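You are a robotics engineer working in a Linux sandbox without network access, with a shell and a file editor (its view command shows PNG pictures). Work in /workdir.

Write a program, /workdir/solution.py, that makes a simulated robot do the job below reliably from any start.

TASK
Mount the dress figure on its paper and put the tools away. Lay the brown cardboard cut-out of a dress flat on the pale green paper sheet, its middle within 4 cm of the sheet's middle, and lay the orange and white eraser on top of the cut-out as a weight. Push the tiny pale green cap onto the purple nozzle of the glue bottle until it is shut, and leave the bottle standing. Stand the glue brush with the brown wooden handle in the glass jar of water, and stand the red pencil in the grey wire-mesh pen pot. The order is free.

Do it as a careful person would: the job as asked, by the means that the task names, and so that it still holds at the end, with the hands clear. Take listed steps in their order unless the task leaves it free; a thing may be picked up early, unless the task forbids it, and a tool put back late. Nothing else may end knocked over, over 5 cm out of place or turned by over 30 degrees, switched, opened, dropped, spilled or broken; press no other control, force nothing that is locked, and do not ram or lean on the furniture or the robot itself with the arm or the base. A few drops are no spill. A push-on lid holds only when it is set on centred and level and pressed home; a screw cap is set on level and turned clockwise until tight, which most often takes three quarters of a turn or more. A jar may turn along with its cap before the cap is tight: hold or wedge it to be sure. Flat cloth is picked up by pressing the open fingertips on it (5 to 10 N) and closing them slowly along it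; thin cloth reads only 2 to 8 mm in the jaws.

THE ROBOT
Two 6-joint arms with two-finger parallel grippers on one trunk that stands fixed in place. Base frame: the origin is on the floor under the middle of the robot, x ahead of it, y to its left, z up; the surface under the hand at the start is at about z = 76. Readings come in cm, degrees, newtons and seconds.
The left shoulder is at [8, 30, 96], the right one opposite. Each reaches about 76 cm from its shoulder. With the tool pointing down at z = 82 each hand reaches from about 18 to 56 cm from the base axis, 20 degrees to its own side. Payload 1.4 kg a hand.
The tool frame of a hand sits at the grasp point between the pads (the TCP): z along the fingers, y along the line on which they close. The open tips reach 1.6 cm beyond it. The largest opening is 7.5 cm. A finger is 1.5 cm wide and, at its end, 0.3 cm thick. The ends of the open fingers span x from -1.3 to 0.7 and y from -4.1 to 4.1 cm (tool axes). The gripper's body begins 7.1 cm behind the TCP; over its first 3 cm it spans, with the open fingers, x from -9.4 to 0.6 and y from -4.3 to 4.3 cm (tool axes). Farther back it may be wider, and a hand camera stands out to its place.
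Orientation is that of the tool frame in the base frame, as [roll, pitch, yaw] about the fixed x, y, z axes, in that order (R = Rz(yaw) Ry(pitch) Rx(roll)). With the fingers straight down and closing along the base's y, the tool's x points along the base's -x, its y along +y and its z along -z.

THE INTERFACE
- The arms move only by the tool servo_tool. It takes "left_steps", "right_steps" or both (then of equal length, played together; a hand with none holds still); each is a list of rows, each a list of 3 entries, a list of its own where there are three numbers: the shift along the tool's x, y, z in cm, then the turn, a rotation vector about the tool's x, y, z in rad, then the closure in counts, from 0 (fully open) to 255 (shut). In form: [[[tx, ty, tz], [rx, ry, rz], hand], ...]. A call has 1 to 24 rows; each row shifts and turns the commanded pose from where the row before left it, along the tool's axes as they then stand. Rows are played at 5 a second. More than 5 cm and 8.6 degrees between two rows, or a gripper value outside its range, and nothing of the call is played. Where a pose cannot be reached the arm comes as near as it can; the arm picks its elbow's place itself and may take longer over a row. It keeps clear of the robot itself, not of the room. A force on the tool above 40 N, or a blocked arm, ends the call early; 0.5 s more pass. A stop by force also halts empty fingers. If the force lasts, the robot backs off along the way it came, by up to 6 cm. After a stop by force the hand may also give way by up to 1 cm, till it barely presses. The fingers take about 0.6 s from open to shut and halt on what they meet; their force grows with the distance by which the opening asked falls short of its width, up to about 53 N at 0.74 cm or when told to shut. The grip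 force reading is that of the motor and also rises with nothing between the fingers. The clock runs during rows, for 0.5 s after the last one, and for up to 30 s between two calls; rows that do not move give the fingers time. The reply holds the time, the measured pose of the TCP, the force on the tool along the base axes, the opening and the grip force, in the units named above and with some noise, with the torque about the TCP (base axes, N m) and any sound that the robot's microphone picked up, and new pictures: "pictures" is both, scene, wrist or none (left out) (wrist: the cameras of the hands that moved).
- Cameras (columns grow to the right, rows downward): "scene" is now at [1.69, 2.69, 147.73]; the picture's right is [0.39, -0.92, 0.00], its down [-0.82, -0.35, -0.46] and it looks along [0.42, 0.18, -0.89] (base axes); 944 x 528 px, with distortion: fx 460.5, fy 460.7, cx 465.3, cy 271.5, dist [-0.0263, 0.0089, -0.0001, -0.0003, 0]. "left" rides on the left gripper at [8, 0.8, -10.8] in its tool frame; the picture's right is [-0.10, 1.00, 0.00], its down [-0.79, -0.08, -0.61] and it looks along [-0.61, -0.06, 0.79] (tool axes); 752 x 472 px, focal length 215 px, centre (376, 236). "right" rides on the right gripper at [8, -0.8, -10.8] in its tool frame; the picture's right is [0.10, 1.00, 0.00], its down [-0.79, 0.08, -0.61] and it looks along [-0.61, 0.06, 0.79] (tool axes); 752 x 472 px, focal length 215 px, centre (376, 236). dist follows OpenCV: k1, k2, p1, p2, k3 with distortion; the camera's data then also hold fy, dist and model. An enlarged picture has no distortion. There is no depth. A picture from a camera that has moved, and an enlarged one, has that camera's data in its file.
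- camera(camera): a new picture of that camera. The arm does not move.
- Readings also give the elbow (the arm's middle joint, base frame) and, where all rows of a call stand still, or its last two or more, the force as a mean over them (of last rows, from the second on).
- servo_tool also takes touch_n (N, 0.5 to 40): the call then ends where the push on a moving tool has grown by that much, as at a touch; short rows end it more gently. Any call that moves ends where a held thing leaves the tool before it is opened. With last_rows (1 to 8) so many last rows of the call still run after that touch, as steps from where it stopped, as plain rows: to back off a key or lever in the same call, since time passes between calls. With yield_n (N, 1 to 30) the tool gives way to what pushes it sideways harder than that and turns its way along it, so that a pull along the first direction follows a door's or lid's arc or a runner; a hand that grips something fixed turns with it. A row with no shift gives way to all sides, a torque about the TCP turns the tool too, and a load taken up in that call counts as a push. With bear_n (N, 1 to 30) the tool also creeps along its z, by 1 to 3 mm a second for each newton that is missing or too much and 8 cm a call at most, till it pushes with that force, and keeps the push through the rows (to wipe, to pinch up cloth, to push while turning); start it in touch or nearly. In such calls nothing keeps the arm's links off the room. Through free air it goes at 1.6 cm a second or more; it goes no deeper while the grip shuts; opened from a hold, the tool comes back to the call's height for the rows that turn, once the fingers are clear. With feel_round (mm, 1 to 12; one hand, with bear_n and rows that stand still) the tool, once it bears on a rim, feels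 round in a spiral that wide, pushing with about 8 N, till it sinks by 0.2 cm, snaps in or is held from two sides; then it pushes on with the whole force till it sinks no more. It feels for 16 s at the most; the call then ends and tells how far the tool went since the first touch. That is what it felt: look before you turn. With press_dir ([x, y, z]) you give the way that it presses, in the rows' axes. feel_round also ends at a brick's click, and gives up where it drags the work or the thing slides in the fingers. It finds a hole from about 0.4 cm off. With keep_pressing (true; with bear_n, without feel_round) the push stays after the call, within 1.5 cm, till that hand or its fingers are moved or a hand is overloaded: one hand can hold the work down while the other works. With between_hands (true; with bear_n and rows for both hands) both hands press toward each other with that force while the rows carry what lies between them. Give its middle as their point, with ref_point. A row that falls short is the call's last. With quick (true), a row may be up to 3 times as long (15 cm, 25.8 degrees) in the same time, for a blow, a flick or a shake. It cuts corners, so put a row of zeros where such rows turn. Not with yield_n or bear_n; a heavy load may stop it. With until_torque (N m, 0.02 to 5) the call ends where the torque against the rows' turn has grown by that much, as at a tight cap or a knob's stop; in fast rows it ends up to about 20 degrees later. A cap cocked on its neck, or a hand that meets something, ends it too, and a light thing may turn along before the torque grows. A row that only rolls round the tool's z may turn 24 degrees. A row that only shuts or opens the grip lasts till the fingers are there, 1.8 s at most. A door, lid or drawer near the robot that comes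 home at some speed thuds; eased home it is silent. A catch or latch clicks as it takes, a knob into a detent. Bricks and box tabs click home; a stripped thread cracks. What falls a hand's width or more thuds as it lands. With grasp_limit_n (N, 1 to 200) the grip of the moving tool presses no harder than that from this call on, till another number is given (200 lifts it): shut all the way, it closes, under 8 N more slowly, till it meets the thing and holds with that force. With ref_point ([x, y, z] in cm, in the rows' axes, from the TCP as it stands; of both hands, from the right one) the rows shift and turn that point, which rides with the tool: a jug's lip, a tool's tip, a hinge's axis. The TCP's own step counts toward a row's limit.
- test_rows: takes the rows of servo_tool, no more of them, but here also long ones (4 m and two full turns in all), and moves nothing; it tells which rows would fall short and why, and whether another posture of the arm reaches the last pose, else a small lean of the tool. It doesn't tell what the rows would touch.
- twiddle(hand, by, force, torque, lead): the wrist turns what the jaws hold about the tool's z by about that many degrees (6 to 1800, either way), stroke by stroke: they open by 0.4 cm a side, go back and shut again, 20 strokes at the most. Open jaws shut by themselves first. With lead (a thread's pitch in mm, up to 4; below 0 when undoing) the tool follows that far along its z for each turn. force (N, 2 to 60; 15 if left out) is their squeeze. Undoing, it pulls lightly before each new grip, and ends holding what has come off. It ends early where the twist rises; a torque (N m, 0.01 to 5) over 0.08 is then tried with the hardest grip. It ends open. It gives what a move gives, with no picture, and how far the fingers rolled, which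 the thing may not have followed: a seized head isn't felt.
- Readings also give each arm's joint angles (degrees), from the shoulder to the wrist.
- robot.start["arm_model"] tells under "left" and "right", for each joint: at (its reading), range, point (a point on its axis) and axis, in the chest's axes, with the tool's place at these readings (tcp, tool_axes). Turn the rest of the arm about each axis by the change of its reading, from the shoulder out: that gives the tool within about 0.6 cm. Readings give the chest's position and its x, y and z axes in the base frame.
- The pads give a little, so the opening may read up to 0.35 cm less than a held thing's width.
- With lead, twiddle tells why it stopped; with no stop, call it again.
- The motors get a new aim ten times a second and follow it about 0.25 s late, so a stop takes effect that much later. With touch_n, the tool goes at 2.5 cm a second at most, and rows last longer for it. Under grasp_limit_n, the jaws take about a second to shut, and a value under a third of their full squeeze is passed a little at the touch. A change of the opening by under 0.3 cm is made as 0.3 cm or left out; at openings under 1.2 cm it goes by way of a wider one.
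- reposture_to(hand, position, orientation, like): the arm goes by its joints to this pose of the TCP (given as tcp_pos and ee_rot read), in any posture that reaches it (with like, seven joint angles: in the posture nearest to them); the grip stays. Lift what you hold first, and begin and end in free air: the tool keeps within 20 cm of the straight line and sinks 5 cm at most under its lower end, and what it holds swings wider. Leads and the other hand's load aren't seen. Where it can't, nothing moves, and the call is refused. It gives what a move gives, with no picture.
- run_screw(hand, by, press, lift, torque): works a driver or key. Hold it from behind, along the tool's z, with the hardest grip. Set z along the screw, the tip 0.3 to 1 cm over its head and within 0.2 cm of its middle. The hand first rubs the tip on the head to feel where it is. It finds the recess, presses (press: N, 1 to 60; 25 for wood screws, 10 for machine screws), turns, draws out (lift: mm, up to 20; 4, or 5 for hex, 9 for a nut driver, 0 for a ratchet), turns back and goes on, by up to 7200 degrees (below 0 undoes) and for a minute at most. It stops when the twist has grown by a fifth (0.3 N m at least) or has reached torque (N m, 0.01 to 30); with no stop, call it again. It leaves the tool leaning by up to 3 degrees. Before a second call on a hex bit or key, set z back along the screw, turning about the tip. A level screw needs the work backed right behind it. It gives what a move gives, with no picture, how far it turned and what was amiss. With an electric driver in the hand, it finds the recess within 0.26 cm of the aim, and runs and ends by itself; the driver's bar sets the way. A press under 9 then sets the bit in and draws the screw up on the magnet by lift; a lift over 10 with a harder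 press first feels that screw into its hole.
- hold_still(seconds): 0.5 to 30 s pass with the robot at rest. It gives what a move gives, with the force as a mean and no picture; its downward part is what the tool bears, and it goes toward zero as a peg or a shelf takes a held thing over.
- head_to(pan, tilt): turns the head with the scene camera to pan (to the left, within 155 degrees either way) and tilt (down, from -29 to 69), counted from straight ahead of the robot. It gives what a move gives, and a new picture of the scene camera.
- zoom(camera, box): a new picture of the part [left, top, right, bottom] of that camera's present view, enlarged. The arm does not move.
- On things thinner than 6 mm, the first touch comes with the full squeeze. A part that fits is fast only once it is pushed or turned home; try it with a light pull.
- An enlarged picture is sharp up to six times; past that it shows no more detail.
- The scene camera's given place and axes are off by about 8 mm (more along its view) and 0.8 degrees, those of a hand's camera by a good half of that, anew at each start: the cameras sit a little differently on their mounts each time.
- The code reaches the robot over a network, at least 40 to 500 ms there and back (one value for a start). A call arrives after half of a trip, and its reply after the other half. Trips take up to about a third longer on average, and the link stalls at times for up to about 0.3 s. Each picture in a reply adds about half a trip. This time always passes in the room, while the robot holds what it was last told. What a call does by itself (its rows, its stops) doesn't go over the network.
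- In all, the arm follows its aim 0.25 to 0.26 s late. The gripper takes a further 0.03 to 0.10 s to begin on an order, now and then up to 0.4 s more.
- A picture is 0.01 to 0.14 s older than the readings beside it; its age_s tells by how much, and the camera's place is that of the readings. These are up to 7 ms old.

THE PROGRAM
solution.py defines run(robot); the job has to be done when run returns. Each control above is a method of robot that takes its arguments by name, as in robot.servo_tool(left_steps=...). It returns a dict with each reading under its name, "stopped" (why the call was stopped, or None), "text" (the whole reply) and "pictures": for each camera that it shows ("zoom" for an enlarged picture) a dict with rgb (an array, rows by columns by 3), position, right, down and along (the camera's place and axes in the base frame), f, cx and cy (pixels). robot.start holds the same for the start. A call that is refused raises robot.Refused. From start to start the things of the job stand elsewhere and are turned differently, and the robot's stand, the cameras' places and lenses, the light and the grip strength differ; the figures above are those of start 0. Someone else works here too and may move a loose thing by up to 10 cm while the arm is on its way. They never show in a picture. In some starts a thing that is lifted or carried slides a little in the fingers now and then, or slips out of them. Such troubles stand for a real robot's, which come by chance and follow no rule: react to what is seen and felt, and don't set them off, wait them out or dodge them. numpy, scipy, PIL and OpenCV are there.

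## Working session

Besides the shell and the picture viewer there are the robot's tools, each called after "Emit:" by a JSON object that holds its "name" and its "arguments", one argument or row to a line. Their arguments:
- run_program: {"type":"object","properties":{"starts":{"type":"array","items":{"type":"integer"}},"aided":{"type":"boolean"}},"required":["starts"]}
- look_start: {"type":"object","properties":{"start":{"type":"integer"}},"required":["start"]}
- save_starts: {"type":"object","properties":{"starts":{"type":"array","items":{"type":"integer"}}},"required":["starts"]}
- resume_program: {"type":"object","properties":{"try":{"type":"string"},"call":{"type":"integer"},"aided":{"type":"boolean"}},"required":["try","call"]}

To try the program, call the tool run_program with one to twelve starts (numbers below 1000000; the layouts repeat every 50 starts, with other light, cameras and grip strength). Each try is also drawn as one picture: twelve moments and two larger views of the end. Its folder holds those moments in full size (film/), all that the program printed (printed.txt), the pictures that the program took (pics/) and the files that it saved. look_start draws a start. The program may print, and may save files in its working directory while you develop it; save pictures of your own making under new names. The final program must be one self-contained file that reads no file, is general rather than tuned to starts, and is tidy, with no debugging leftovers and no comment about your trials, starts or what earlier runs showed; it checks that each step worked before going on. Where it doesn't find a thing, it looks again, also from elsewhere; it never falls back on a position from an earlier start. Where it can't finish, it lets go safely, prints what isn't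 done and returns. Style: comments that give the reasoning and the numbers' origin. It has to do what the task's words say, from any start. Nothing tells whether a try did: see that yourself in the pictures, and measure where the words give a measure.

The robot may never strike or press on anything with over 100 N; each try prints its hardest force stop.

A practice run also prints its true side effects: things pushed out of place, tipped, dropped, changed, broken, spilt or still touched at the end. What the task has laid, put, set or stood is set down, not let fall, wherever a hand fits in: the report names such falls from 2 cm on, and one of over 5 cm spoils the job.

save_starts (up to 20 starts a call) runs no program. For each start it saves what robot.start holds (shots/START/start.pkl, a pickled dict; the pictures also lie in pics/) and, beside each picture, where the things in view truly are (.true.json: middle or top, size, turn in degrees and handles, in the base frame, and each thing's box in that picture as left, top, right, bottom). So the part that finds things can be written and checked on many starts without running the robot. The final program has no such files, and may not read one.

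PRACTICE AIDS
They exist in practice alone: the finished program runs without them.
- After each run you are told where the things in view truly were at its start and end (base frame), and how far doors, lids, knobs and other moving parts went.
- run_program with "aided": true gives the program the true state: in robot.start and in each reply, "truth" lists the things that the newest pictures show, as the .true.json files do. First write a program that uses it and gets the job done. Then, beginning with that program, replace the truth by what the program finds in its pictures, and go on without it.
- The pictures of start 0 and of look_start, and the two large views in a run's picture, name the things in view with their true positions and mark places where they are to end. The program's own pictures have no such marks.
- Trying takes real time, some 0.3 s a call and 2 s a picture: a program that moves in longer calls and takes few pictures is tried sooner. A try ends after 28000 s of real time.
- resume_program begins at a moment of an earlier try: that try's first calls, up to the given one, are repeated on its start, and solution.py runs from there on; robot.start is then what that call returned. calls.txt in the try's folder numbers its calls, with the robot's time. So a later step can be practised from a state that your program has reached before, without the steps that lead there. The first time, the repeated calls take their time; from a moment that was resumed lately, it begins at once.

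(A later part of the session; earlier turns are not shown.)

```bash
cd /workdir; cat dev/parts/35_plan.py
```

```text
# ---------------------------------------------------------------- the steps

HOVER = 4.5                             # the hand looks from this far above a grasp
LOW = 1.5                               # a lift that stays under the robot's plate
YAWS = rad(np.arange(0, 360, 10))


def held_at(tool, thing):
    """The thing's pose in the frame of the tool: a hold."""
    return Poses(apply(inverse(tool.R), thing.p - tool.p), inverse(tool.R) @ thing.R, tool.cost)


def tool_at(place, hold):
    """The tool's pose when the thing, held so, is at a place."""
    R = place.R @ inverse(hold.R)
    return Poses(place.p - apply(R, hold.p), R, place.cost + hold.cost)


class Grip:
    """How a thing is pinched off the table.

    The jaws come down at `opening`, shut with `squeeze` newtons and must then read between `widths`.
    The pads pass through the thing `height` above the table, at one of the `stations` (x along the
    thing, cost), with the tips `lowest` above the table; at 0 they feel for it.
    Tilts are about the line of closing, positive with the camera underneath, and cost 1 at `ease`.
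    Rolls lift one finger above the other. Angles are in degrees.
    """

    TILTS = (-20, -10, 0, 10, 20, 30, 40, 48)       # beyond these the hand's body meets the table

    def __init__(self, opening, widths, squeeze, stations, height, lowest, ease, yaws=(0, 180), tilts=TILTS, rolls=(0,)):
        self.opening, self.widths, self.squeeze, self.touches = opening, widths, squeeze, lowest == 0
        k, yaw, tilt, roll = grid(range(len(stations)), rad(yaws), rad(tilts), rad(rolls))
        x, cost = np.array(stations, float)[k.astype(int)].T
        R = turn(2, yaw) @ turn(0, roll) @ turn(1, -tilt) @ DOWN
        # The flat tip, 1.6 cm beyond the TCP, is 1.4 cm wide: a tilt puts its corner lower.
        tip = lowest + 0.68 * np.abs(R[:, 2, 0]) + 1.5 * np.abs(R[:, 2, 1])
        p = np.outer(x, [1, 0, 0]) + height * UP + R[..., 2] * ((tip - height) / R[:, 2, 2] - 1.6)[:, None]
        self.tools = Poses(p, R, cost + (tilt / rad(ease)) ** 2 + (roll / rad(10)) ** 2)


GRIPS = {
    # Across the waist or the stand's stem, and too lightly to buckle the card.
    # Tilted any further, the tips would hold the card's thin edge with their corners only.
    SHAPES["cut-out"]: Grip(5.0, (0.9, 4.2), 16, [(2.95, 0), (-5.8, 0.2)], 0.15, 0, 14, tilts=(-10, 0, 10)),
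    SHAPES["eraser"]: Grip(5.0, (0.7, 2.7), 15, [(0, 0)], 0.7, 0.2, 30, rolls=(-10, 0, 10)),
    # The tips stay above the rim, which goes down to the bottle's collar.
    SHAPES["cap"]: Grip(3.6, (0.6, 1.7), 30, [(0, 0)], 1.3, 0.8, 12, range(0, 360, 10), (-10, 0, 10, 20, 30)),
    # Leaning over its top, so that the hand is above it once it is upright again.
    SHAPES["fallen cap"]: Grip(3.6, (0.6, 1.7), 30, [(1.4, 0)], 0.62, 0, 90, tilts=(-20, 0, 20, 30, 40, 48)),
    # So far toward an end that the fingers stay above the vessel's rim.
    SHAPES["pencil"]: Grip(3.2, (0.25, 1.3), 40, [(x * s, cost) for x, cost in ((3.5, 0.3), (5, 0), (6.5, 0.5))
                                                  for s in (-1, 1)], 0.4, 0, 60),
    SHAPES["brush"]: Grip(3.2, (0.25, 1.4), 40, [(-3.5, 0.3), (-5, 0), (-6.5, 0.5)], 0.6, 0, 60),
}


def best_pose(space, tools, rise):
    """The tool poses' costs with the arm's strain added, there and `rise` above."""
    low, high = (space.chain.solve(tools.p + up * UP, tools.R) for up in (0, rise))
    cost = np.where(np.minimum(space.slack(low), space.slack(high)) > 2, tools.cost, np.inf)
    usable = np.isfinite(cost)
    cost[usable] += space.strain(low[usable]) + 0.5 * space.strain(high[usable])
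    return cost


def swung(tools, ahead, yaw):
    """The tool poses lifted a little, moved away from the robot and turned about the vertical."""
    return Poses(tools.p + [ahead, 0, LOW], turn(2, yaw) @ tools.R)


class Step:
    """Carrying a thing to a place on, or in, its target."""

    def __init__(self, thing, target, things):
        self.thing, self.target = thing, target
        self.others = [other for other in things if other is not thing]

    @property
    def sheltered(self):
        """Whether a flat thing must go partly under the robot's plate."""
        return self.thing.shape.flat and self.target is not None and self.target.p[0] < EDGE + 5

    @property
    def rise(self):
        """The thing comes down to its place from this far above."""
        return LOW if self.sheltered else 4.0

    @property
    def grip(self):
        return GRIPS[self.thing.shape]

    def holds(self):
        shape = self.thing.shape
        return held_at(self.grip.tools, Poses(shape.level * UP, shape.rest))

    def ready(self):
        return self.thing.p is not None and self.target.p is not None

    def done(self):
        return self.ready() and self.thing.laid and self.met()

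    def release_space(self, arm, hold):
        load = load_spheres(self.thing.shape, hold) if self.thing.shape.flat else NO_LOAD
        return Space(arm, self.others, self.grip.opening - 1.5, load)

    def on_sheet(self, tools):
        """For poses of the tool, whether an open fingertip would be over the sheet."""
        sheet = next(thing for thing in self.others if thing.name == "sheet")
        tips = [tools.p + apply(tools.R, [0, side * self.grip.opening / 2, 1.6]) for side in (-1, 1)]
        return sheet.p is not None and np.any(np.all(np.abs((tips - sheet.p) @ sheet.R[:, :2]) < np.add(SHEET, 1), -1), 0)

    def grasp_costs(self, arm, shift=0.0):
        """What it costs the arm to take each hold, were the thing shifted so far."""
        tools = tool_at(Poses(self.thing.p + shift, self.thing.R), self.holds())
        tools.cost += 2 * self.on_sheet(tools)
        return best_pose(Space(arm, self.others, self.grip.opening), tools, HOVER)

    def release(self, arm, hold):
        """The best pose of the tool for setting the thing down; the nearer to straight down the better."""
        tools = tool_at(self.places(), Poses(hold.p, hold.R))
        tools.cost += (1 + tools.R[:, 2, 2]) ** 2
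        space = self.release_space(arm, hold)
        tools.cost = best_pose(space, tools, self.rise)
        if np.isfinite(tools.cost).any():
            tools = tools[np.isfinite(tools.cost)]
            tools.cost += self.drawbacks(space, tools, hold)
        return tools[tools.cost.argmin()]

    def drawbacks(self, space, tools, hold):
        """Further costs of reachable poses for setting down: under the plate there must also be a way in."""
        costs, best = np.full(len(tools.p), np.inf), np.argsort(tools.cost)[:20]
        costs[best] = self.sheltered and np.min([
            best_pose(space, swung(tools[best], ahead, yaw), HOVER)
            + best_pose(space, swung(tools[best], ahead / 2, yaw / 2), 0) for ahead, yaw in Space.EXITS], 0) / 2
        return costs

    def plan(self, arms):
        """The cheapest way to do the step with one hold: (cost, arm, hold)."""
        holds, best = self.holds(), (np.inf, None, None)
        for arm in arms:
            costs = self.grasp_costs(arm)
            for k in np.argsort(costs):
                if costs[k] >= best[0] - 0.1:
                    break
                cost = costs[k] + self.release(arm, holds[k]).cost
                if cost < best[0]:
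                    best = cost, arm, holds[k]
        return best

    def set_down(self, arm, tool):
        """Lowers till the thing is borne, and eases off so that parting fingers drag no paper along.

        Tells if the thing has come down to its place.
        """
        arm.slide(tool.p + 0.8 * UP, tool.R, 0.3)
        arm.touch_down(tool.p, tool.R)
        arm.slide(arm.pose[0] + 0.15 * UP, tool.R, 0.1)
        return True

    def way_out(self, tool):
        return max(self.rise, 2.5) * UP


class MountFigure(Step):
    text = "lay the cut-out on the sheet"

    def places(self):
        """The sheet's middle, or up to 2.6 cm off it where the arm needs that, or to bare the skirt for the weight."""
        yaw, off, way = grid(YAWS, [0, 1.3, 2.6], rad([-45, 0, 45]))
        p = self.target.p + off[:, None] * heading(way) + 0.05 * UP
        covered = np.maximum(EDGE + 4 - (p[:, 0] - 2.8 * np.cos(yaw)), 0)
        return Poses(p, turn(2, yaw), (off / 2.2) ** 2 + 2.5 * (covered - covered.min()))

    def met(self):
        """The task allows 4 cm; the rest is left for the error of measuring."""
        return norm(self.thing.p - self.target.p) < 3.5


class WeighDown(Step):
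    text = "lay the eraser on the cut-out"

    def __init__(self, thing, mounting, things):
        super().__init__(thing, mounting.thing, things)
        self.mounting = mounting

    def ready(self):
        return super().ready() and self.mounting.done()

    def places(self):
        """On the skirt, the figure's broadest part, and best along the figure."""
        yaw, x = grid(YAWS, [-0.9, -2.0, -2.8, 0.2])
        p = self.target.p + np.outer(x, self.target.R[:, 0]) + 0.9 * UP
        return Poses(p, turn(2, yaw) @ self.target.R, 0.7 * np.sin(yaw) ** 2 + 0.5 * np.abs(x + 0.9))

    def met(self):
        """The sleeve's middle is 1.2 cm from the eraser's own; the card must bear both."""
        x, y, _ = (self.thing.p - self.target.p) @ self.target.R
        return abs(y) < np.interp(x, *np.transpose(DRESS), 0, 0) - 0.8


class CapBottle(Step):
    text = "push the cap onto the bottle"
    rise = 3.5

    def __init__(self, thing, target, things):
        super().__init__(thing, target, things)
        self.aims = itertools.cycle([0.0, 0.4, -0.4])

    def release_space(self, arm, hold):
        """The fingers are meant to come right up to the nozzle."""
        space = super().release_space(arm, hold)
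        space.cylinders = [c for c in space.cylinders if norm(c[0] - self.target.at(SEAT)) > 2]
        return space

    def places(self):
        return Poses(np.tile(self.target.at(SEAT), (len(YAWS), 1)), turn(2, YAWS) @ UPRIGHT)

    def set_down(self, arm, tool):
        """Threads the cap over the tip, then pushes along the bottle's axis till it snaps."""
        # Tilted jaws squeeze the cap away from the hand's camera, and seen from there its distance is the least
        # certain: so each new try aims a little nearer or farther.
        away = unit(-tool.R[:, 0] * [1, 1, 0])
        seat, tip = tool.p - away * (0.14 - 0.8 * tool.R[2, 0] + next(self.aims)), TIP - SEAT
        arm.inch(seat + (tip + 0.7) * UP, tool.R)
        arm.settle(seat + (tip + 0.7) * UP, 0.1, 0.3)
        arm.rig.heard.clear()
        arm.inch(seat + (tip - 1.2) * UP, pace=0.08)
        if arm.pose[0][2] > seat[2] + tip - 0.45:       # the rim has met the tip
            return False
        for force in (20, 26, 32):      # push fits take up to 30 N
            arm.push(arm.chain.solve(seat, tool.R), force)
            if any("snap" in sound for sound in arm.rig.heard):
                self.thing.fast, self.target.shape = True, SHAPES["shut bottle"]
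                self.target.shapes, self.target.shown = [self.target.shape], np.inf
                return True
        return False

    def done(self):
        return self.thing.fast and self.target.p is not None


class StandIn(Step):
    """Stands a stick in a vessel, its +x end down (the brush's bristles)."""

    def __init__(self, thing, target, things):
        super().__init__(thing, target, things)
        self.text = f"stand the {thing.name} in the {target.name}"
        self.depth = target.shape.bulk[0][1]

    @property
    def rise(self):
        return self.depth + 2.0

    def places(self):
        """The lower end just above the bottom; a lean keeps the shaft and that end equally far from the wall."""
        flips = np.arange(0, 6, self.thing.shape.symmetry)
        yaw, lean, side, flip = grid(YAWS, rad([-18, 0, 10, 18]), rad([-15, 0, 15]), flips)
        down = turn(2, yaw) @ turn(0, side) @ turn(1, np.pi / 2 - lean)
        axis = down[..., 0]
        foot = self.target.p + 1.0 * UP - axis * [1, 1, 0] / axis[:, 2:] * (self.depth - 1) / 2
        slant = np.arccos(-axis[:, 2])
        return Poses(foot - self.thing.shape.bulk[0][1] * axis, down @ turn(2, flip), ((slant - rad(15)) / rad(15)) ** 2)

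    def drawbacks(self, space, tools, hold):
        """Above the vessel the head should see the stick, to tell if it has pivoted."""
        return 2 * space.obscurity(space.chain.solve(tools.p + self.rise * UP, tools.R), hold)

    def set_down(self, arm, tool):
        """Goes in slowly, and no further if the end meets the rim: the soft arm then lags behind."""
        arm.slide(tool.p + (self.depth - 2.5) * UP, tool.R, 0.15)
        return arm.pose[0][2] < tool.p[2] + self.depth - 1.8 and super().set_down(arm, tool)

    def way_out(self, tool):
        return UP - 4 * tool.R[:, 2]

    def met(self):
        return abs(self.thing.R[2, 0]) > 0.7 and norm((self.thing.p - self.target.p)[:2]) < 5


class SetAside(Step):
    """Puts a step's thing on bare table, best where and how that step is easy with a new hold."""

    def __init__(self, step, arms, room):
        super().__init__(step.thing, None, step.others)
        arms = arms if step.target and step.target.p is not None else []
        shape, holds = step.thing.shape, step.holds()
        x, y, yaw = grid(np.arange(26, 55, 4), np.arange(-40, 41, 4), YAWS[::3])
        p = np.column_stack([x, y, np.full(len(x), TABLE + shape.level)])
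        width = np.min([room(p + s * shape.reach * heading(yaw)) for s in np.linspace(-1, 1, 5)], 0)
        spots = Poses(p, turn(2, yaw) @ shape.rest)[width >= min(4.0, np.sort(width)[-50])]
        onward = np.full(len(spots.p), 20.0)
        for arm in arms:
            later = np.array([step.release(arm, holds[k]).cost for k in range(len(holds.p))])
            for k in np.argsort(later + holds.cost)[:4]:
                cost = best_pose(Space(arm, self.others, self.grip.opening), tool_at(spots, holds[k]), HOVER)
                onward = np.minimum(onward, cost + later[k])
        spots.cost = onward
        self.spots = spots[np.argsort(onward)[:400]]

    def places(self):
        return self.spots


def tips_at(point, R, cost=0.0):
    """Poses of the shut tool that put the lowest corner of its tips at a point."""
    corner = -np.tanh(10 * R[..., 2, :]) * [0.68, 0.3, 0] + 1.6 * UP
    return Poses(point - apply(R, corner), R, cost)


def strokes(space, starts, stride):
    """Leads the tips on from each start (point, attitude, cost) by equal strides, turning the hand as it needs.

    After each stride it yields the cheapest path so far, with its mean cost.
    """
    (points, R, fixed), each = starts, np.arange(len(starts[0]))
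    turns = rad(6) * np.vstack([np.zeros(3), np.eye(3), -np.eye(3), np.transpose(grid(*[[-1, 1]] * 3))])
    path = [tips_at(points, R, best_pose(space, tips_at(points, R), HOVER))]
    while np.isfinite(path[-1].cost).any():
        options = tips_at(points + len(path) * stride, rot(turns)[:, None] @ path[-1].R, 2 * norm(turns)[:, None])
        options.cost = best_pose(space, options, HOVER)
        path.append(options[options.cost.argmin(0), each])
        costs = fixed + 2 * np.mean([poses.cost for poses in path], 0)
        k = costs.argmin()
        yield Poses([poses.p[k] for poses in path], [poses.R[k] for poses in path], costs[k])


def plan_rake(step, arms, room):
    """The best way to rake a flat thing along with the shut fingertips: (cost, arm, holds along the way).

    The tips may lean out over it from any side, so they reach farther than a pinch, which must lie across it.
    They go down 1.2 cm behind it or, where they cannot, on its edge, and then have to trust to friction.
    """
    thing, best = step.thing, (np.inf, None, None)
    length, width, _ = np.abs(thing.shape.edges[0].points).max(0)
    for skew, arm, side in itertools.product(rad([0, -17, 17, -34, 34, -50, 50]), arms, rad([90, -90])):
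        way, out = thing.R @ heading(side + skew), thing.p - arm.chain.base
        yaw, tilt, spin, behind = grid(np.arctan2(out[1], out[0]) + rad(np.arange(-50, 51, 10)),
                                       rad([20, 35, 45, 50, 55, 59, 63]), rad(np.arange(-120, 121, 20)), [0.3, 1.2])
        points = thing.p * [1, 1, 0] + TABLE * UP - np.outer(width + behind, way) / np.cos(skew)
        R = turn(2, yaw) @ turn(1, -tilt) @ DOWN @ turn(2, spin)
        fixed = (tilt / rad(60)) ** 2 + (skew / rad(45)) ** 2 + 3 * (1.2 - behind)
        space = Space(arm, step.others, 0.0)
        costs = best_pose(space, tips_at(points, R, fixed), HOVER)
        if costs.min() >= best[0]:
            continue
        k = np.argsort(costs)[:8]
        for path in itertools.islice(strokes(space, (points[k], R[k], fixed[k]), 1.5 * way), 2, 7, 2):
            shift = (1.5 * len(path.p) - 2.7) * way
            clear = room(thing.p + shift + np.outer(np.linspace(-length, length, 5), thing.R[:, 0])).min()
            # Till a pinch can take it, the thing should at least come nearer.
            onward = min(14 + norm(out + shift) - norm(out), *(step.grasp_costs(other, shift).min() for other in arms))
            cost = path.cost[0] + 4 * ramp(clear, width + 2.5, width - 0.5) + onward / 2
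            if cost < best[0]:
                best = cost, arm, held_at(path, thing)
    return best
```

```bash
cd /workdir; cat dev/parts/40_scout.py dev/parts/25_see.py
```

```text
# ---------------------------------------------------------------- keeping track of the things

def best_fit(shape, views, guesses, last):
    """Fits each guess (p, R, moves) to the three views that show it best.

    All views vote for the winner; a near tie goes to the one that lies like the `last` attitude.
    Returns its scores, with a loose and with a close outline, and its pose.
    """
    def scores(p, R):
        return np.array([shape.score(view, p, R, shape.step)[0] for view in views])

    def clearest(p, R):
        return [views[k] for k in np.argsort(-scores(p, R))[:3]]

    fits = [(*shape.refine(clearest(p, R), p, R, moves, [shape.step]), moves) for p, R, moves in guesses]
    alike = [0 if last is None else abs(R[:, 0] @ last[:, 0]) for _, R, _ in fits]
    p, R, moves = fits[np.argmax([scores(p, R).sum() for p, R, _ in fits] + 0.05 * np.array(alike))]
    clear, loose = clearest(p, R), np.sort(scores(p, R))[-3:].mean()
    p, R = shape.refine(clear, p, R, moves, [shape.step / 2, shape.step / 4])
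    return loose, np.mean([shape.score(view, p, R, shape.step / 2) for view in clear]), p, R


def leanings(stick, views):
    """Guesses for a stick in its vessel: one end on the bottom, the shaft within the rim."""
    shape, (_, depth, radius) = stick.shape, stick.vessel.shape.bulk[0]
    inner = radius - 0.8
    yaw, back, side, out = grid(YAWS, np.array([-0.5, 0.1, 0.5, 1]) * inner, [-1.5, 0, 1.5], [0, inner / 2, inner])
    foot = apply(turn(2, yaw), np.column_stack([-back, side, np.full(len(yaw), 0.5)]))
    down = unit(foot - out[:, None] * heading(yaw) - depth * UP)
    across = unit(np.cross(UP, down))
    p, R = stick.vessel.p + foot - shape.bulk[0][1] * down, np.stack([down, across, np.cross(down, across)], -1)
    scores = sum(shape.score(view, p, R, shape.step) for view in views)
    return [(p[k], R[k], np.diag([0.3, 0.3, 0, 0.03, 0.03, 0])[[0, 1, 3, 4]]) for k in np.argsort(-scores)[:3]]


class Scout:
    """Looks for the things, and looks again before and after they are handled."""

    # Postures of the right arm, in degrees; the left one mirrors them. Those of the sweep show
    # the table from many sides and turn each joint widely, which the calibration needs.
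    RAISED, PARKED = rad([0, 24, 78, 76, 0, 0]), rad([-75, 18, 81, 81, 0, 0])
    SWEEP = rad([[35, 5, 100, 62, 40, 30], [-15, 8, 108, 80, -35, 50], [32, -5, 112, 64, 20, -85],
                 [5, 25, 85, 25, -30, -40], [-5, 50, 30, 80, 5, -70]])
    AREA = np.array([40.0, 0.0]), 62.0      # a circle round all that the arms reach
    DIM = 0.55                              # with more obscurity, half of a held stick is hidden
    MOVED = 13.0                            # a loose thing may be moved by 10 cm

    def __init__(self, rig, things):
        self.rig, self.things = rig, things
        self.scene, self.sweeps = None, 0

    def posture(self, arm, q):
        return q * ([-1, 1, 1, 1, -1, -1] if arm.side == "left" else 1) + arm.offset

    def park(self):
        """Swings the empty arms out to their sides, clear of each other and of the head's view."""
        for arm in self.rig.arms:
            q = self.posture(arm, self.PARKED)
            if np.abs(arm.q - q).max() > rad(5):
                arm.travel(Space(arm, self.things, arm.width), q)
            if not arm.anchored:
                arm.anchor()

    def sweep(self):
        """Pictures from both hands, taken from farther out each time; it ends with the arms parked."""
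        rig, views = self.rig, []

        def go(q):
            rig.send({arm: arm.commands(self.posture(arm, q), 1.0) for arm in rig.arms}, rest=1)

        # Later sweeps keep higher, as a stick may stand in its vessel by then.
        outward = rad([-12 * (self.sweeps % 3), -6 * min(self.sweeps, 1), 0, 0, 0, 0])
        self.sweeps += 1
        go(self.RAISED)
        for q in self.SWEEP:
            go(q + outward)
            views += [rig.look(arm) for arm in rig.arms]
        go(self.PARKED)
        return views

    def peek(self, arm, point):
        """A picture from low down that shows 10 cm in under the robot's plate, round a point."""
        space = Space(arm, self.things, arm.width)
        q = np.random.default_rng(0).uniform(arm.chain.low, arm.chain.high, (200000, 6))
        p, R = arm.chain.pose(q)
        eye = p + apply(R, arm.mount[0])
        sight = apply(inverse(R @ arm.mount[1]), unit(point - eye))
        under = (PLATE_LEVELS[0] - TABLE) * (eye[:, 0] - EDGE) / np.maximum(eye[:, 2] - PLATE_LEVELS[0], 1)
        good = (under > 10) & (sight[:, 2] > 0.8) & (sight[:, 1] < -0.25)      # the fingers fill the lower half
        q, distance = q[good], norm(point - eye[good])
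        cost = np.where(space.gaps(q)[1] > TABLE + 10, distance + 10 * space.strain(q), np.inf)
        if not np.isfinite(cost).any():
            return []
        arm.travel(space, q[cost.argmin()])
        view = self.rig.look(arm)
        self.park()
        return [view]

    def calibrate(self):
        """Fits arms and cameras to each other, and returns the pictures that it took for that."""
        rig, views = self.rig, []
        for _ in range(3):
            views += self.sweep()
            picture = rig.robot.head_to(pan=0, tilt=58)["pictures"]["scene"]
            scene = rig.view(picture)
            rig.calibration.set_reference(scene, camera_pose(picture))
            rig.calibration.fit(views)
            if min(rig.calibration.support(arm) for arm in rig.arms) >= 30:     # twice the unknowns of an arm
                self.scene = scene
                return views
        raise Trouble("the cameras' pictures do not agree")

    def review(self):
        """Brings all poses up to date: by the head where that will do, else with the hands' cameras too."""
        views = self.calibrate() if self.scene is None else []
        self.park()
        if not views:
            self.scene = self.rig.look()
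        for thing in self.things:
            if thing.p is not None and thing.score(self.scene) < thing.shown - 0.12:
                # From one side, a stick that leans looks like one that lies.
                if not self.spot(thing, [self.scene], [] if thing.vessel else [self.scene], thing.p, self.MOVED):
                    thing.p = None
        for _ in range(2):
            lost = [thing for thing in self.things if thing.p is None and not thing.fast]
            if lost:
                views = [self.scene] + (views or self.sweep())
                for thing in lost:
                    any(self.spot(thing, views, sources, *self.AREA) for sources in (views[:1], views[1:]))
                for thing in lost:
                    if thing.name == "sheet" and thing.p is not None and thing.p[0] < EDGE + 5:
                        low = [view for arm in self.rig.arms for view in self.peek(arm, thing.p)]
                        self.spot(thing, views + low, views[:1] + low, thing.p, self.MOVED)
                views = []
        for thing in self.things:
            if thing.p is not None:
                thing.shown = thing.score(self.scene)

    def guesses(self, thing, shape, views, sources, middle, radius):
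        """Likely poses: the last one, or those in its vessel, and what the sources show where nothing else stands."""
        standing = [other for other in self.things
                    if other is not thing and other.p is not None and other.shape.rest is UPRIGHT]
        found = [(p, R, shape.slides) for view in sources for p, R in shape.search(view, middle, radius)
                 if shape.flat or all(norm(p - other.p) > other.shape.reach for other in standing)]
        if thing.vessel:
            return found + (leanings(thing, views) if thing.vessel.p is not None else [])
        return found + ([(thing.p, thing.R, shape.slides)] if thing.p is not None and shape is thing.shape else [])

    def spot(self, thing, views, *search):
        """Takes over the best fit that is a clear sighting; less will do where the thing is expected."""
        fits = []
        for shape in thing.shapes:
            guesses = self.guesses(thing, shape, views, *search)
            if guesses:
                loose, close, p, R = best_fit(shape, views, guesses, thing.R)
                expected = abs(R[2, 0]) > 0.7 if thing.vessel else thing.p is not None and norm(p - thing.p) < 1.2
                # Over the robot's plate the head sees the table only from 2.5 cm beyond its edge.
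                bare = np.mean((p + shape.edges[0].points @ R.T)[:, 0] > EDGE + 2.5)
                share = max(bare, 0.75) if not expected else 0.8 if thing.vessel else 0.65 * max(bare, 0.4)
                if loose >= share * shape.sure:
                    if shape.symmetry == np.pi and thing.R is not None and R[:, 0] @ thing.R[:, 0] < 0:
                        R = R @ turn(2, np.pi)      # it looks the same, and a planned hold stays good
                    # One picture hardly tells an upright cap from a fallen one, so the last shape has a lead.
                    fits.append((close + 0.05 * (shape is thing.shape), shape, p, R))
        if fits:
            _, thing.shape, thing.p, thing.R = max(fits, key=lambda fit: fit[0])
        return bool(fits)

    def past(self, arm, view):
        """A picture of the head's without the part that the arm covers now."""
        centres, radii = Space(arm, [], arm.width).spheres(arm.q)
        return view.veiled(centres, radii + 1.0)

    def make_way(self, space, near, blindness):
        """Takes the arm to a clear, high posture close to `near`, where `blindness` of the postures is least."""
        q = near + np.random.default_rng(0).normal(0, rad([35, 20, 25, 20, 30, 15]), (2000, 6))
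        q = q[np.isfinite(space.strain(q)) & (space.chain.pose(q)[0][:, 0] > 2 * EDGE)]     # clear of the other arm
        low = ramp(space.gaps(q)[1], Space.FLOOR, Space.FLOOR - 5)
        cost = 8 * blindness(q) + space.strain(q) + 8 * low + 2 * norm(q - near)
        space.arm.travel(space, q[cost.argmin()], 0.7)

    def refind(self, thing, space):
        """Moves the arm out of the way and looks round a thing's last place with the head; tells if it is seen."""
        around = thing.p + np.vstack([reach * heading(YAWS) for reach in (2, 10)])
        self.make_way(space, space.arm.q, lambda q: space.hidden(q, around))
        self.scene, thing.shown = self.past(space.arm, self.rig.look()), np.inf
        return self.spot(thing, [self.scene], [self.scene], thing.p, self.MOVED)

    def remains(self, thing, arm):
        """How much of the outline that the head saw of a thing it sees still; NaN if the arm hides too much."""
        before, now = (thing.score(self.past(arm, view)) for view in (self.scene, self.rig.look()))
        return now / before if before > 0.15 else np.nan

    def measure(self, thing, arm):
        """With the hand above a thing: measures it anew, or at least makes sure that it has stayed.

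        A hand's camera sees too little of the sheet, and takes shadows for glass or mesh.
        """
        if thing.shape.edges[0].colour not in ("sheet", "grey"):
            view, before, small = self.rig.look(arm), thing.p, thing.shape.reach < 3
            if small:
                view = self.rig.zoom(view, thing.p + thing.shape.cores[0], 4)
            if self.spot(thing, [view], [view] if small else [], before, 2.5):
                # A glancing view tells the distance badly, as a slight error in height makes a large one there.
                sight = unit(thing.p + thing.shape.cores[0] - view.p)
                level = unit(sight * [1, 1, 0])
                thing.p = thing.p + level * ((before - thing.p) @ level) * ramp(np.arccos(-sight[2]), rad(55), rad(70))
                thing.shown = thing.score(self.scene)
                return True
        return self.remains(thing, arm) > 0.7

    def slid(self, thing, arm, hold):
        """The new hold if a stick has pivoted between the pads or slid along itself, else None.

        The hand's camera lies in the plane of both motions, so the head has to help.
        """
        if not thing.shape.stick or Space(arm, [], arm.width).obscurity(arm.q, hold) > self.DIM:
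            return None
        views = self.rig.look(arm), self.past(arm, self.rig.look())
        pivot, shift = grid(rad(np.arange(-45, 46, 1.5)), np.arange(-4, 4.1, 0.5))
        axis, pads = hold.R[:, 0], 0.8 * UP
        holds = Poses(pads + apply(turn(1, pivot), hold.p - pads + np.outer(shift, axis)), turn(1, pivot) @ hold.R)
        p, R = arm.pose
        scores = sum(thing.shape.score(view, p + apply(R, holds.p), R @ holds.R, 0.4) for view in views)
        near = norm(holds.p + 9 * holds.R[..., 0] - hold.p - 9 * axis) < 1.0
        return holds[scores.argmax()] if scores.max() > scores[near].max() + 0.12 else None

    def room(self):
        """A function that tells how far points are from anything but bare table, in the head's last picture."""
        x, y = np.meshgrid(np.arange(0, 100, 0.5), np.arange(-80, 80, 0.5))
        bare = sample(self.scene.colour("bare"), self.scene.project(np.stack([x, y, 0 * x + TABLE], -1))) > 0.5
        distance = np.float32(0.5 * ndimage.distance_transform_edt(bare))
        return lambda points: sample(distance, 2 * (points[..., :2] + [0, 80]))


# ---------------------------------------------------------------- finding things

class Edge:
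    """Points on the border of a patch of one colour, with their outward normals.

    An edge that faces away from the camera is seen `rise` higher (the top of a side wall).
    `depth` is how far inward from each point the patch has its middle.
    """

    def __init__(self, colour, weight, points, normals, depth, rise=0.0):
        self.colour, self.weight, self.rise = colour, weight, rise
        self.points, self.normals = np.float32(points), np.float32(normals)
        self.depth = np.float32(np.broadcast_to(depth, len(points)))


def slab(colour, profile, low, high, count):
    """The edge of a flat thing, symmetric about its x axis; `profile` lists (x, half width)."""
    half = np.array(profile, float)
    loop = np.vstack([half, half[::-1] * [1, -1], half[:1]])
    length = np.r_[0, np.cumsum(norm(np.diff(loop, axis=0)))]
    at = (np.arange(count) + 0.5) / count * length[-1]
    here, ahead = (np.column_stack([np.interp(s, length, c) for c in loop.T] + [np.full(count, low)])
                   for s in (at, at + 0.01))
    return Edge(colour, 1.0, here, unit(np.cross(UP, ahead - here)), half[:, 1].max() / 2, high - low)


def arc(colour, weight, x, radius, middle, half=80, count=7, outward=1, depth=9.0, lip=0.0):
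    """Part of a circle round a thing's x axis; angles are degrees from the side facing the camera.

    `lip` leans the normals along the axis, so that the edge also shows from the side.
    """
    out = turn(0, rad(middle + np.linspace(-half, half, count))) @ UP
    return Edge(colour, weight, radius * out + [x, 0, 0], unit(outward * out + [lip, 0, 0]), min(radius, depth))


def flanks(colour, weight, profile, count):
    """The two side lines of a round thing; `profile` lists (x, radius)."""
    stations, radii = np.transpose(profile)
    x, side = grid(np.linspace(stations[0], stations[-1], 2 * count + 1)[1::2], [-1, 1])
    radius = np.interp(x, stations, radii)
    return Edge(colour, weight, np.column_stack([x, radius * side, 0 * x]), np.outer(side, [0, 1, 0]), radius)


def end(colour, weight, x, outward):
    return Edge(colour, weight, [[x, 0, 0]], [[outward, 0, 0]], 1.0)


def cap_edges(x):
    """The cap, a cone 2.3 cm long, with its open rim at x."""
    rim, top = (x, 0.75), (x + 2.3, 0.52)
    return [flanks("mint", 1, [rim, top], 4), arc("mint", 0.8, *rim, 0, lip=-0.7), arc("mint", 0.8, *top, 180, lip=0.7)]


class Shape:
    """What a thing looks like. Its x axis is its long one; round things spin on it to face a camera.

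    On the table it has the attitude `rest`, its origin `level` above the top, and looks the same again
    after a turn by `symmetry` (0: any turn). The first edge's colour shows `core` above its origin,
    or `ring` to one side of that where something may lie on it.
    `bulk` lists cylinders (from x, to x, radius) that hold it. A score of `sure` is a clear sighting.
    """

    def __init__(self, edges, bulk, sure, symmetry=0.0, flat=False, rest=np.eye(3), level=0.0,
                 core=0.0, ring=0.0, step=0.5):
        self.edges, self.bulk, self.sure, self.flat = edges, bulk, sure, flat
        self.symmetry, self.rest, self.level, self.step = symmetry, rest, level, step
        self.cores = core * UP + np.unique(ring * heading(rad(np.arange(0, 360, 45))), axis=0)
        self.reach = max(norm((edge.points @ rest.T)[:, :2]).max() for edge in edges)
        self.stick = not flat and self.reach > 6
        self.turns = np.arange(0, symmetry, min(1.3 * step / self.reach, 0.3)) if symmetry else np.zeros(1)
        self.slides = np.diag([1, 1, 1, 1, 1, 1 / self.reach])[[0, 1, 5] if symmetry else [0, 1]]

    def score(self, view, p, R, gap):
        """For each pose, the share of the outline that shows as a step in colour (1: all of it)."""
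        p = np.reshape(p, (-1, 3))
        eye, R = view.p - p, np.broadcast_to(R, (len(p), 3, 3))
        if not self.flat:
            side = unit(np.cross(eye, R[..., 0])) * np.copysign(1, np.sum(eye * R[..., 0], -1, keepdims=True))
            R = np.stack([R[..., 0], side, np.cross(R[..., 0], side)], -1)
        axes, origin = np.float32(inverse(R) @ view.R), np.float32(-eye @ view.R)[:, None]
        total = 0.0
        for edge in self.edges:
            points, normals = edge.points @ axes + origin, edge.normals @ axes
            if edge.rise:
                points += edge.rise * axes[:, 2:] * (np.sum(points * normals, -1, keepdims=True) > 0)
            pairs = np.stack([points - np.minimum(gap, edge.depth)[:, None] * normals, points + gap * normals])
            inner, outer = sample(view.colour(edge.colour), view.image(pairs), np.nan)
            step = np.nan_to_num(inner - outer)
            soft = 0.08 if edge.colour == "grey" else 0.4      # glass and mesh are faint
            # Of the sheet only a corner may show: then it is where it plainly is not that tells its long side.
            missing = 0.7 * (inner < 0.2) if edge.colour == "sheet" else 0
            total = total + edge.weight * np.mean((1 + soft) * step / (np.abs(step) + soft) - missing, -1)
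        return total / sum(edge.weight for edge in self.edges)

    def search(self, view, middle, radius, count=3):
        """The likeliest poses on the table within `radius` of `middle`, from one picture."""
        x, y = grid(*[np.arange(-radius, radius, self.step)] * 2)
        p = np.column_stack([x + middle[0], y + middle[1], np.full(len(x), TABLE + self.level)])
        shown = np.any(sample(view.colour(self.edges[0].colour), view.project(p[:, None] + self.cores)) > 0.3, 1)
        p, Rs = p[shown & (np.hypot(x, y) < radius)], turn(2, self.turns) @ self.rest
        scores = np.array([self.score(view, p, R, self.step) for R in Rs] if len(p) else [[]])
        found = []
        while len(found) < count and scores.size and scores.max() > min(0.25, 0.7 * self.sure):
            k, i = np.unravel_index(scores.argmax(), scores.shape)
            found.append((p[i], Rs[k]))
            scores[:, norm(p - p[i]) < 3] = 0
        return found

    def refine(self, views, p, R, moves, gaps):
        """Climbs the score over `moves` (rows of shift and turn for a step of 1 cm), ever finer."""
        steps = np.transpose(grid(*[[0, -1, 1]] * len(moves))) @ moves
        for gap in gaps:
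            for size in (gap, gap / 2, gap / 4):
                for _ in range(5):
                    ps, Rs = p + size * steps[:, :3], rot(size * steps[:, 3:]) @ R
                    best = sum(self.score(view, ps, Rs, gap) for view in views).argmax()
                    p, R = ps[best], Rs[best]
                    if best == 0:
                        break
        return p, R


# Sizes in cm, measured on enlarged pictures.
UPRIGHT = turn(1, -np.pi / 2)
DRESS = [(-8.6, 2.4), (-8.2, 2.35), (-7.65, 0.65), (-3.95, 0.65), (-3.8, 3.35), (-1.5, 3.25), (0.3, 2.7),
         (1.75, 1.95), (2.85, 1.3), (4.5, 1.65), (6.2, 2.2), (6.95, 0.6), (8.0, 0.75), (8.6, 0.3)]
SHEET = 14.75, 10.5                     # half its length and width
SEAT, TIP = 10.9, 12.8                  # the heights of the shut cap's rim and of the nozzle's tip
BOTTLE = [flanks("purple", 1, [(9.3, 1.12), (10.5, 1.1)], 3), arc("purple", 1, 9.3, 1.12, 0),
          flanks("label", 0.8, [(2, 1.95), (6, 1.95)], 4)]
BOTTLE_BULK = [(0, 8.5, 2.0), (8.5, 10.5, 1.2), (10.5, 13.1, 0.6)]
SHAPES = {
    "sheet": Shape([slab("sheet", [(-SHEET[0], SHEET[1]), SHEET], 0.1, 0.1, 80)], [], 0.25, np.pi, True,
                   ring=10.0, step=1.5),
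    "cut-out": Shape([slab("brown", DRESS, 0.2, 0.3, 56)], [], 0.55, 2 * np.pi, True, core=0.3, step=0.6),
    # Only the orange sleeve stands out; the white end juts 2.3 cm from one of its ends.
    "eraser": Shape([slab("orange", [(-1.95, 1.1), (1.95, 1.1)], -0.6, 0.6, 24)], [(-4.2, 4.2, 1.0)], 0.5,
                    np.pi, True, level=0.6, core=0.6, step=0.4),
    "pencil": Shape([flanks("red", 1, [(-6.7, 0.39), (6.7, 0.39)], 12), end("red", 0.1, -6.7, -1),
                     end("red", 0.1, 6.7, 1)], [(-8.8, 8.8, 0.4)], 0.6, np.pi, level=0.4),
    "brush": Shape([flanks("brown", 1, [(-9.2, 0.2), (-1, 0.55), (2, 0.58), (4.8, 0.48)], 10),
                    flanks("brown", 0.3, [(7.1, 0.85), (9.2, 0.9)], 2), end("brown", 0.1, -9.2, -1),
                    end("brown", 0.1, 4.8, 1), end("brown", 0.1, 7.1, -1), end("brown", 0.1, 9.2, 1)],
                   [(-9.2, 9.2, 0.7)], 0.72, 2 * np.pi, level=0.6),
    "cap": Shape(cap_edges(0), [(0, 2.3, 0.75)], 0.65, rest=UPRIGHT, core=1.2, step=0.3),
    "fallen cap": Shape(cap_edges(0), [(0, 2.3, 0.75)], 0.76, 2 * np.pi, rest=turn(1, 0.1), level=0.75, step=0.3),
    "bottle": Shape(BOTTLE + [arc("purple", 0.7, 10.5, 1.1, 180), flanks("purple", 0.5, [(11.6, 0.33), (12.8, 0.17)], 3)],
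                    BOTTLE_BULK, 0.42, rest=UPRIGHT, core=10.0, step=0.4),
    "shut bottle": Shape(BOTTLE + cap_edges(SEAT), BOTTLE_BULK, 0.42, rest=UPRIGHT, core=10.2, ring=0.9, step=0.3),
    # The jar shows by the water in it, which stands 4.4 cm high, and by its rim.
    "jar": Shape([arc("grey", 1.5, 4.4, 3.2, 180, count=11), arc("grey", 0.7, 4.4, 3.2, 0, 50),
                  flanks("grey", 0.7, [(0.6, 3.3), (4.4, 3.3)], 4), arc("grey", 0.7, 0.4, 3.2, 0),
                  arc("grey", 1, 8.7, 3.3, 180, count=11, depth=0.2),
                  arc("grey", 0.7, 8.5, 2.9, 180, 60, outward=-1, depth=0.2)],
                 [(0, 8.8, 3.5)], 0.47, rest=UPRIGHT, core=4.4, step=0.4),
    "pot": Shape([arc("grey", 1, 0.8, 4.1, 180), arc("grey", 1, 0.1, 4.15, 0),
                  flanks("grey", 1, [(1, 4.1), (9, 4.1)], 5), arc("grey", 1, 9.6, 4.15, 180, count=11, depth=0.2),
                  arc("grey", 1, 9.0, 3.8, 180, 60, outward=-1, depth=0.2),
                  arc("grey", 1, 9.4, 3.65, 0, 60, outward=-1, depth=0.2)],
                 [(0, 9.8, 4.1)], 0.5, rest=UPRIGHT, core=0.5, step=0.4),
}


class Thing:
    """A thing of the job, the shapes that it may take, and its shape and pose as last seen (None: lost)."""

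    def __init__(self, *names):
        self.name, self.shapes = names[0], [SHAPES[name] for name in names]
        self.shape, self.p, self.R = self.shapes[0], None, None
        self.shown = np.inf             # its score in the head's picture when it was last found
        self.laid = False               # set down by a hand since it was last gripped, and not let fall
        self.vessel = None              # what it has been stood in
        self.fast = False               # snapped onto another thing, and so no longer followed

    @property
    def pose(self):
        return Poses(self.p, self.R)

    def at(self, x):
        return self.p + x * self.R[:, 0]

    def score(self, view):
        return self.shape.score(view, self.p, self.R, 0.5)[0]
```

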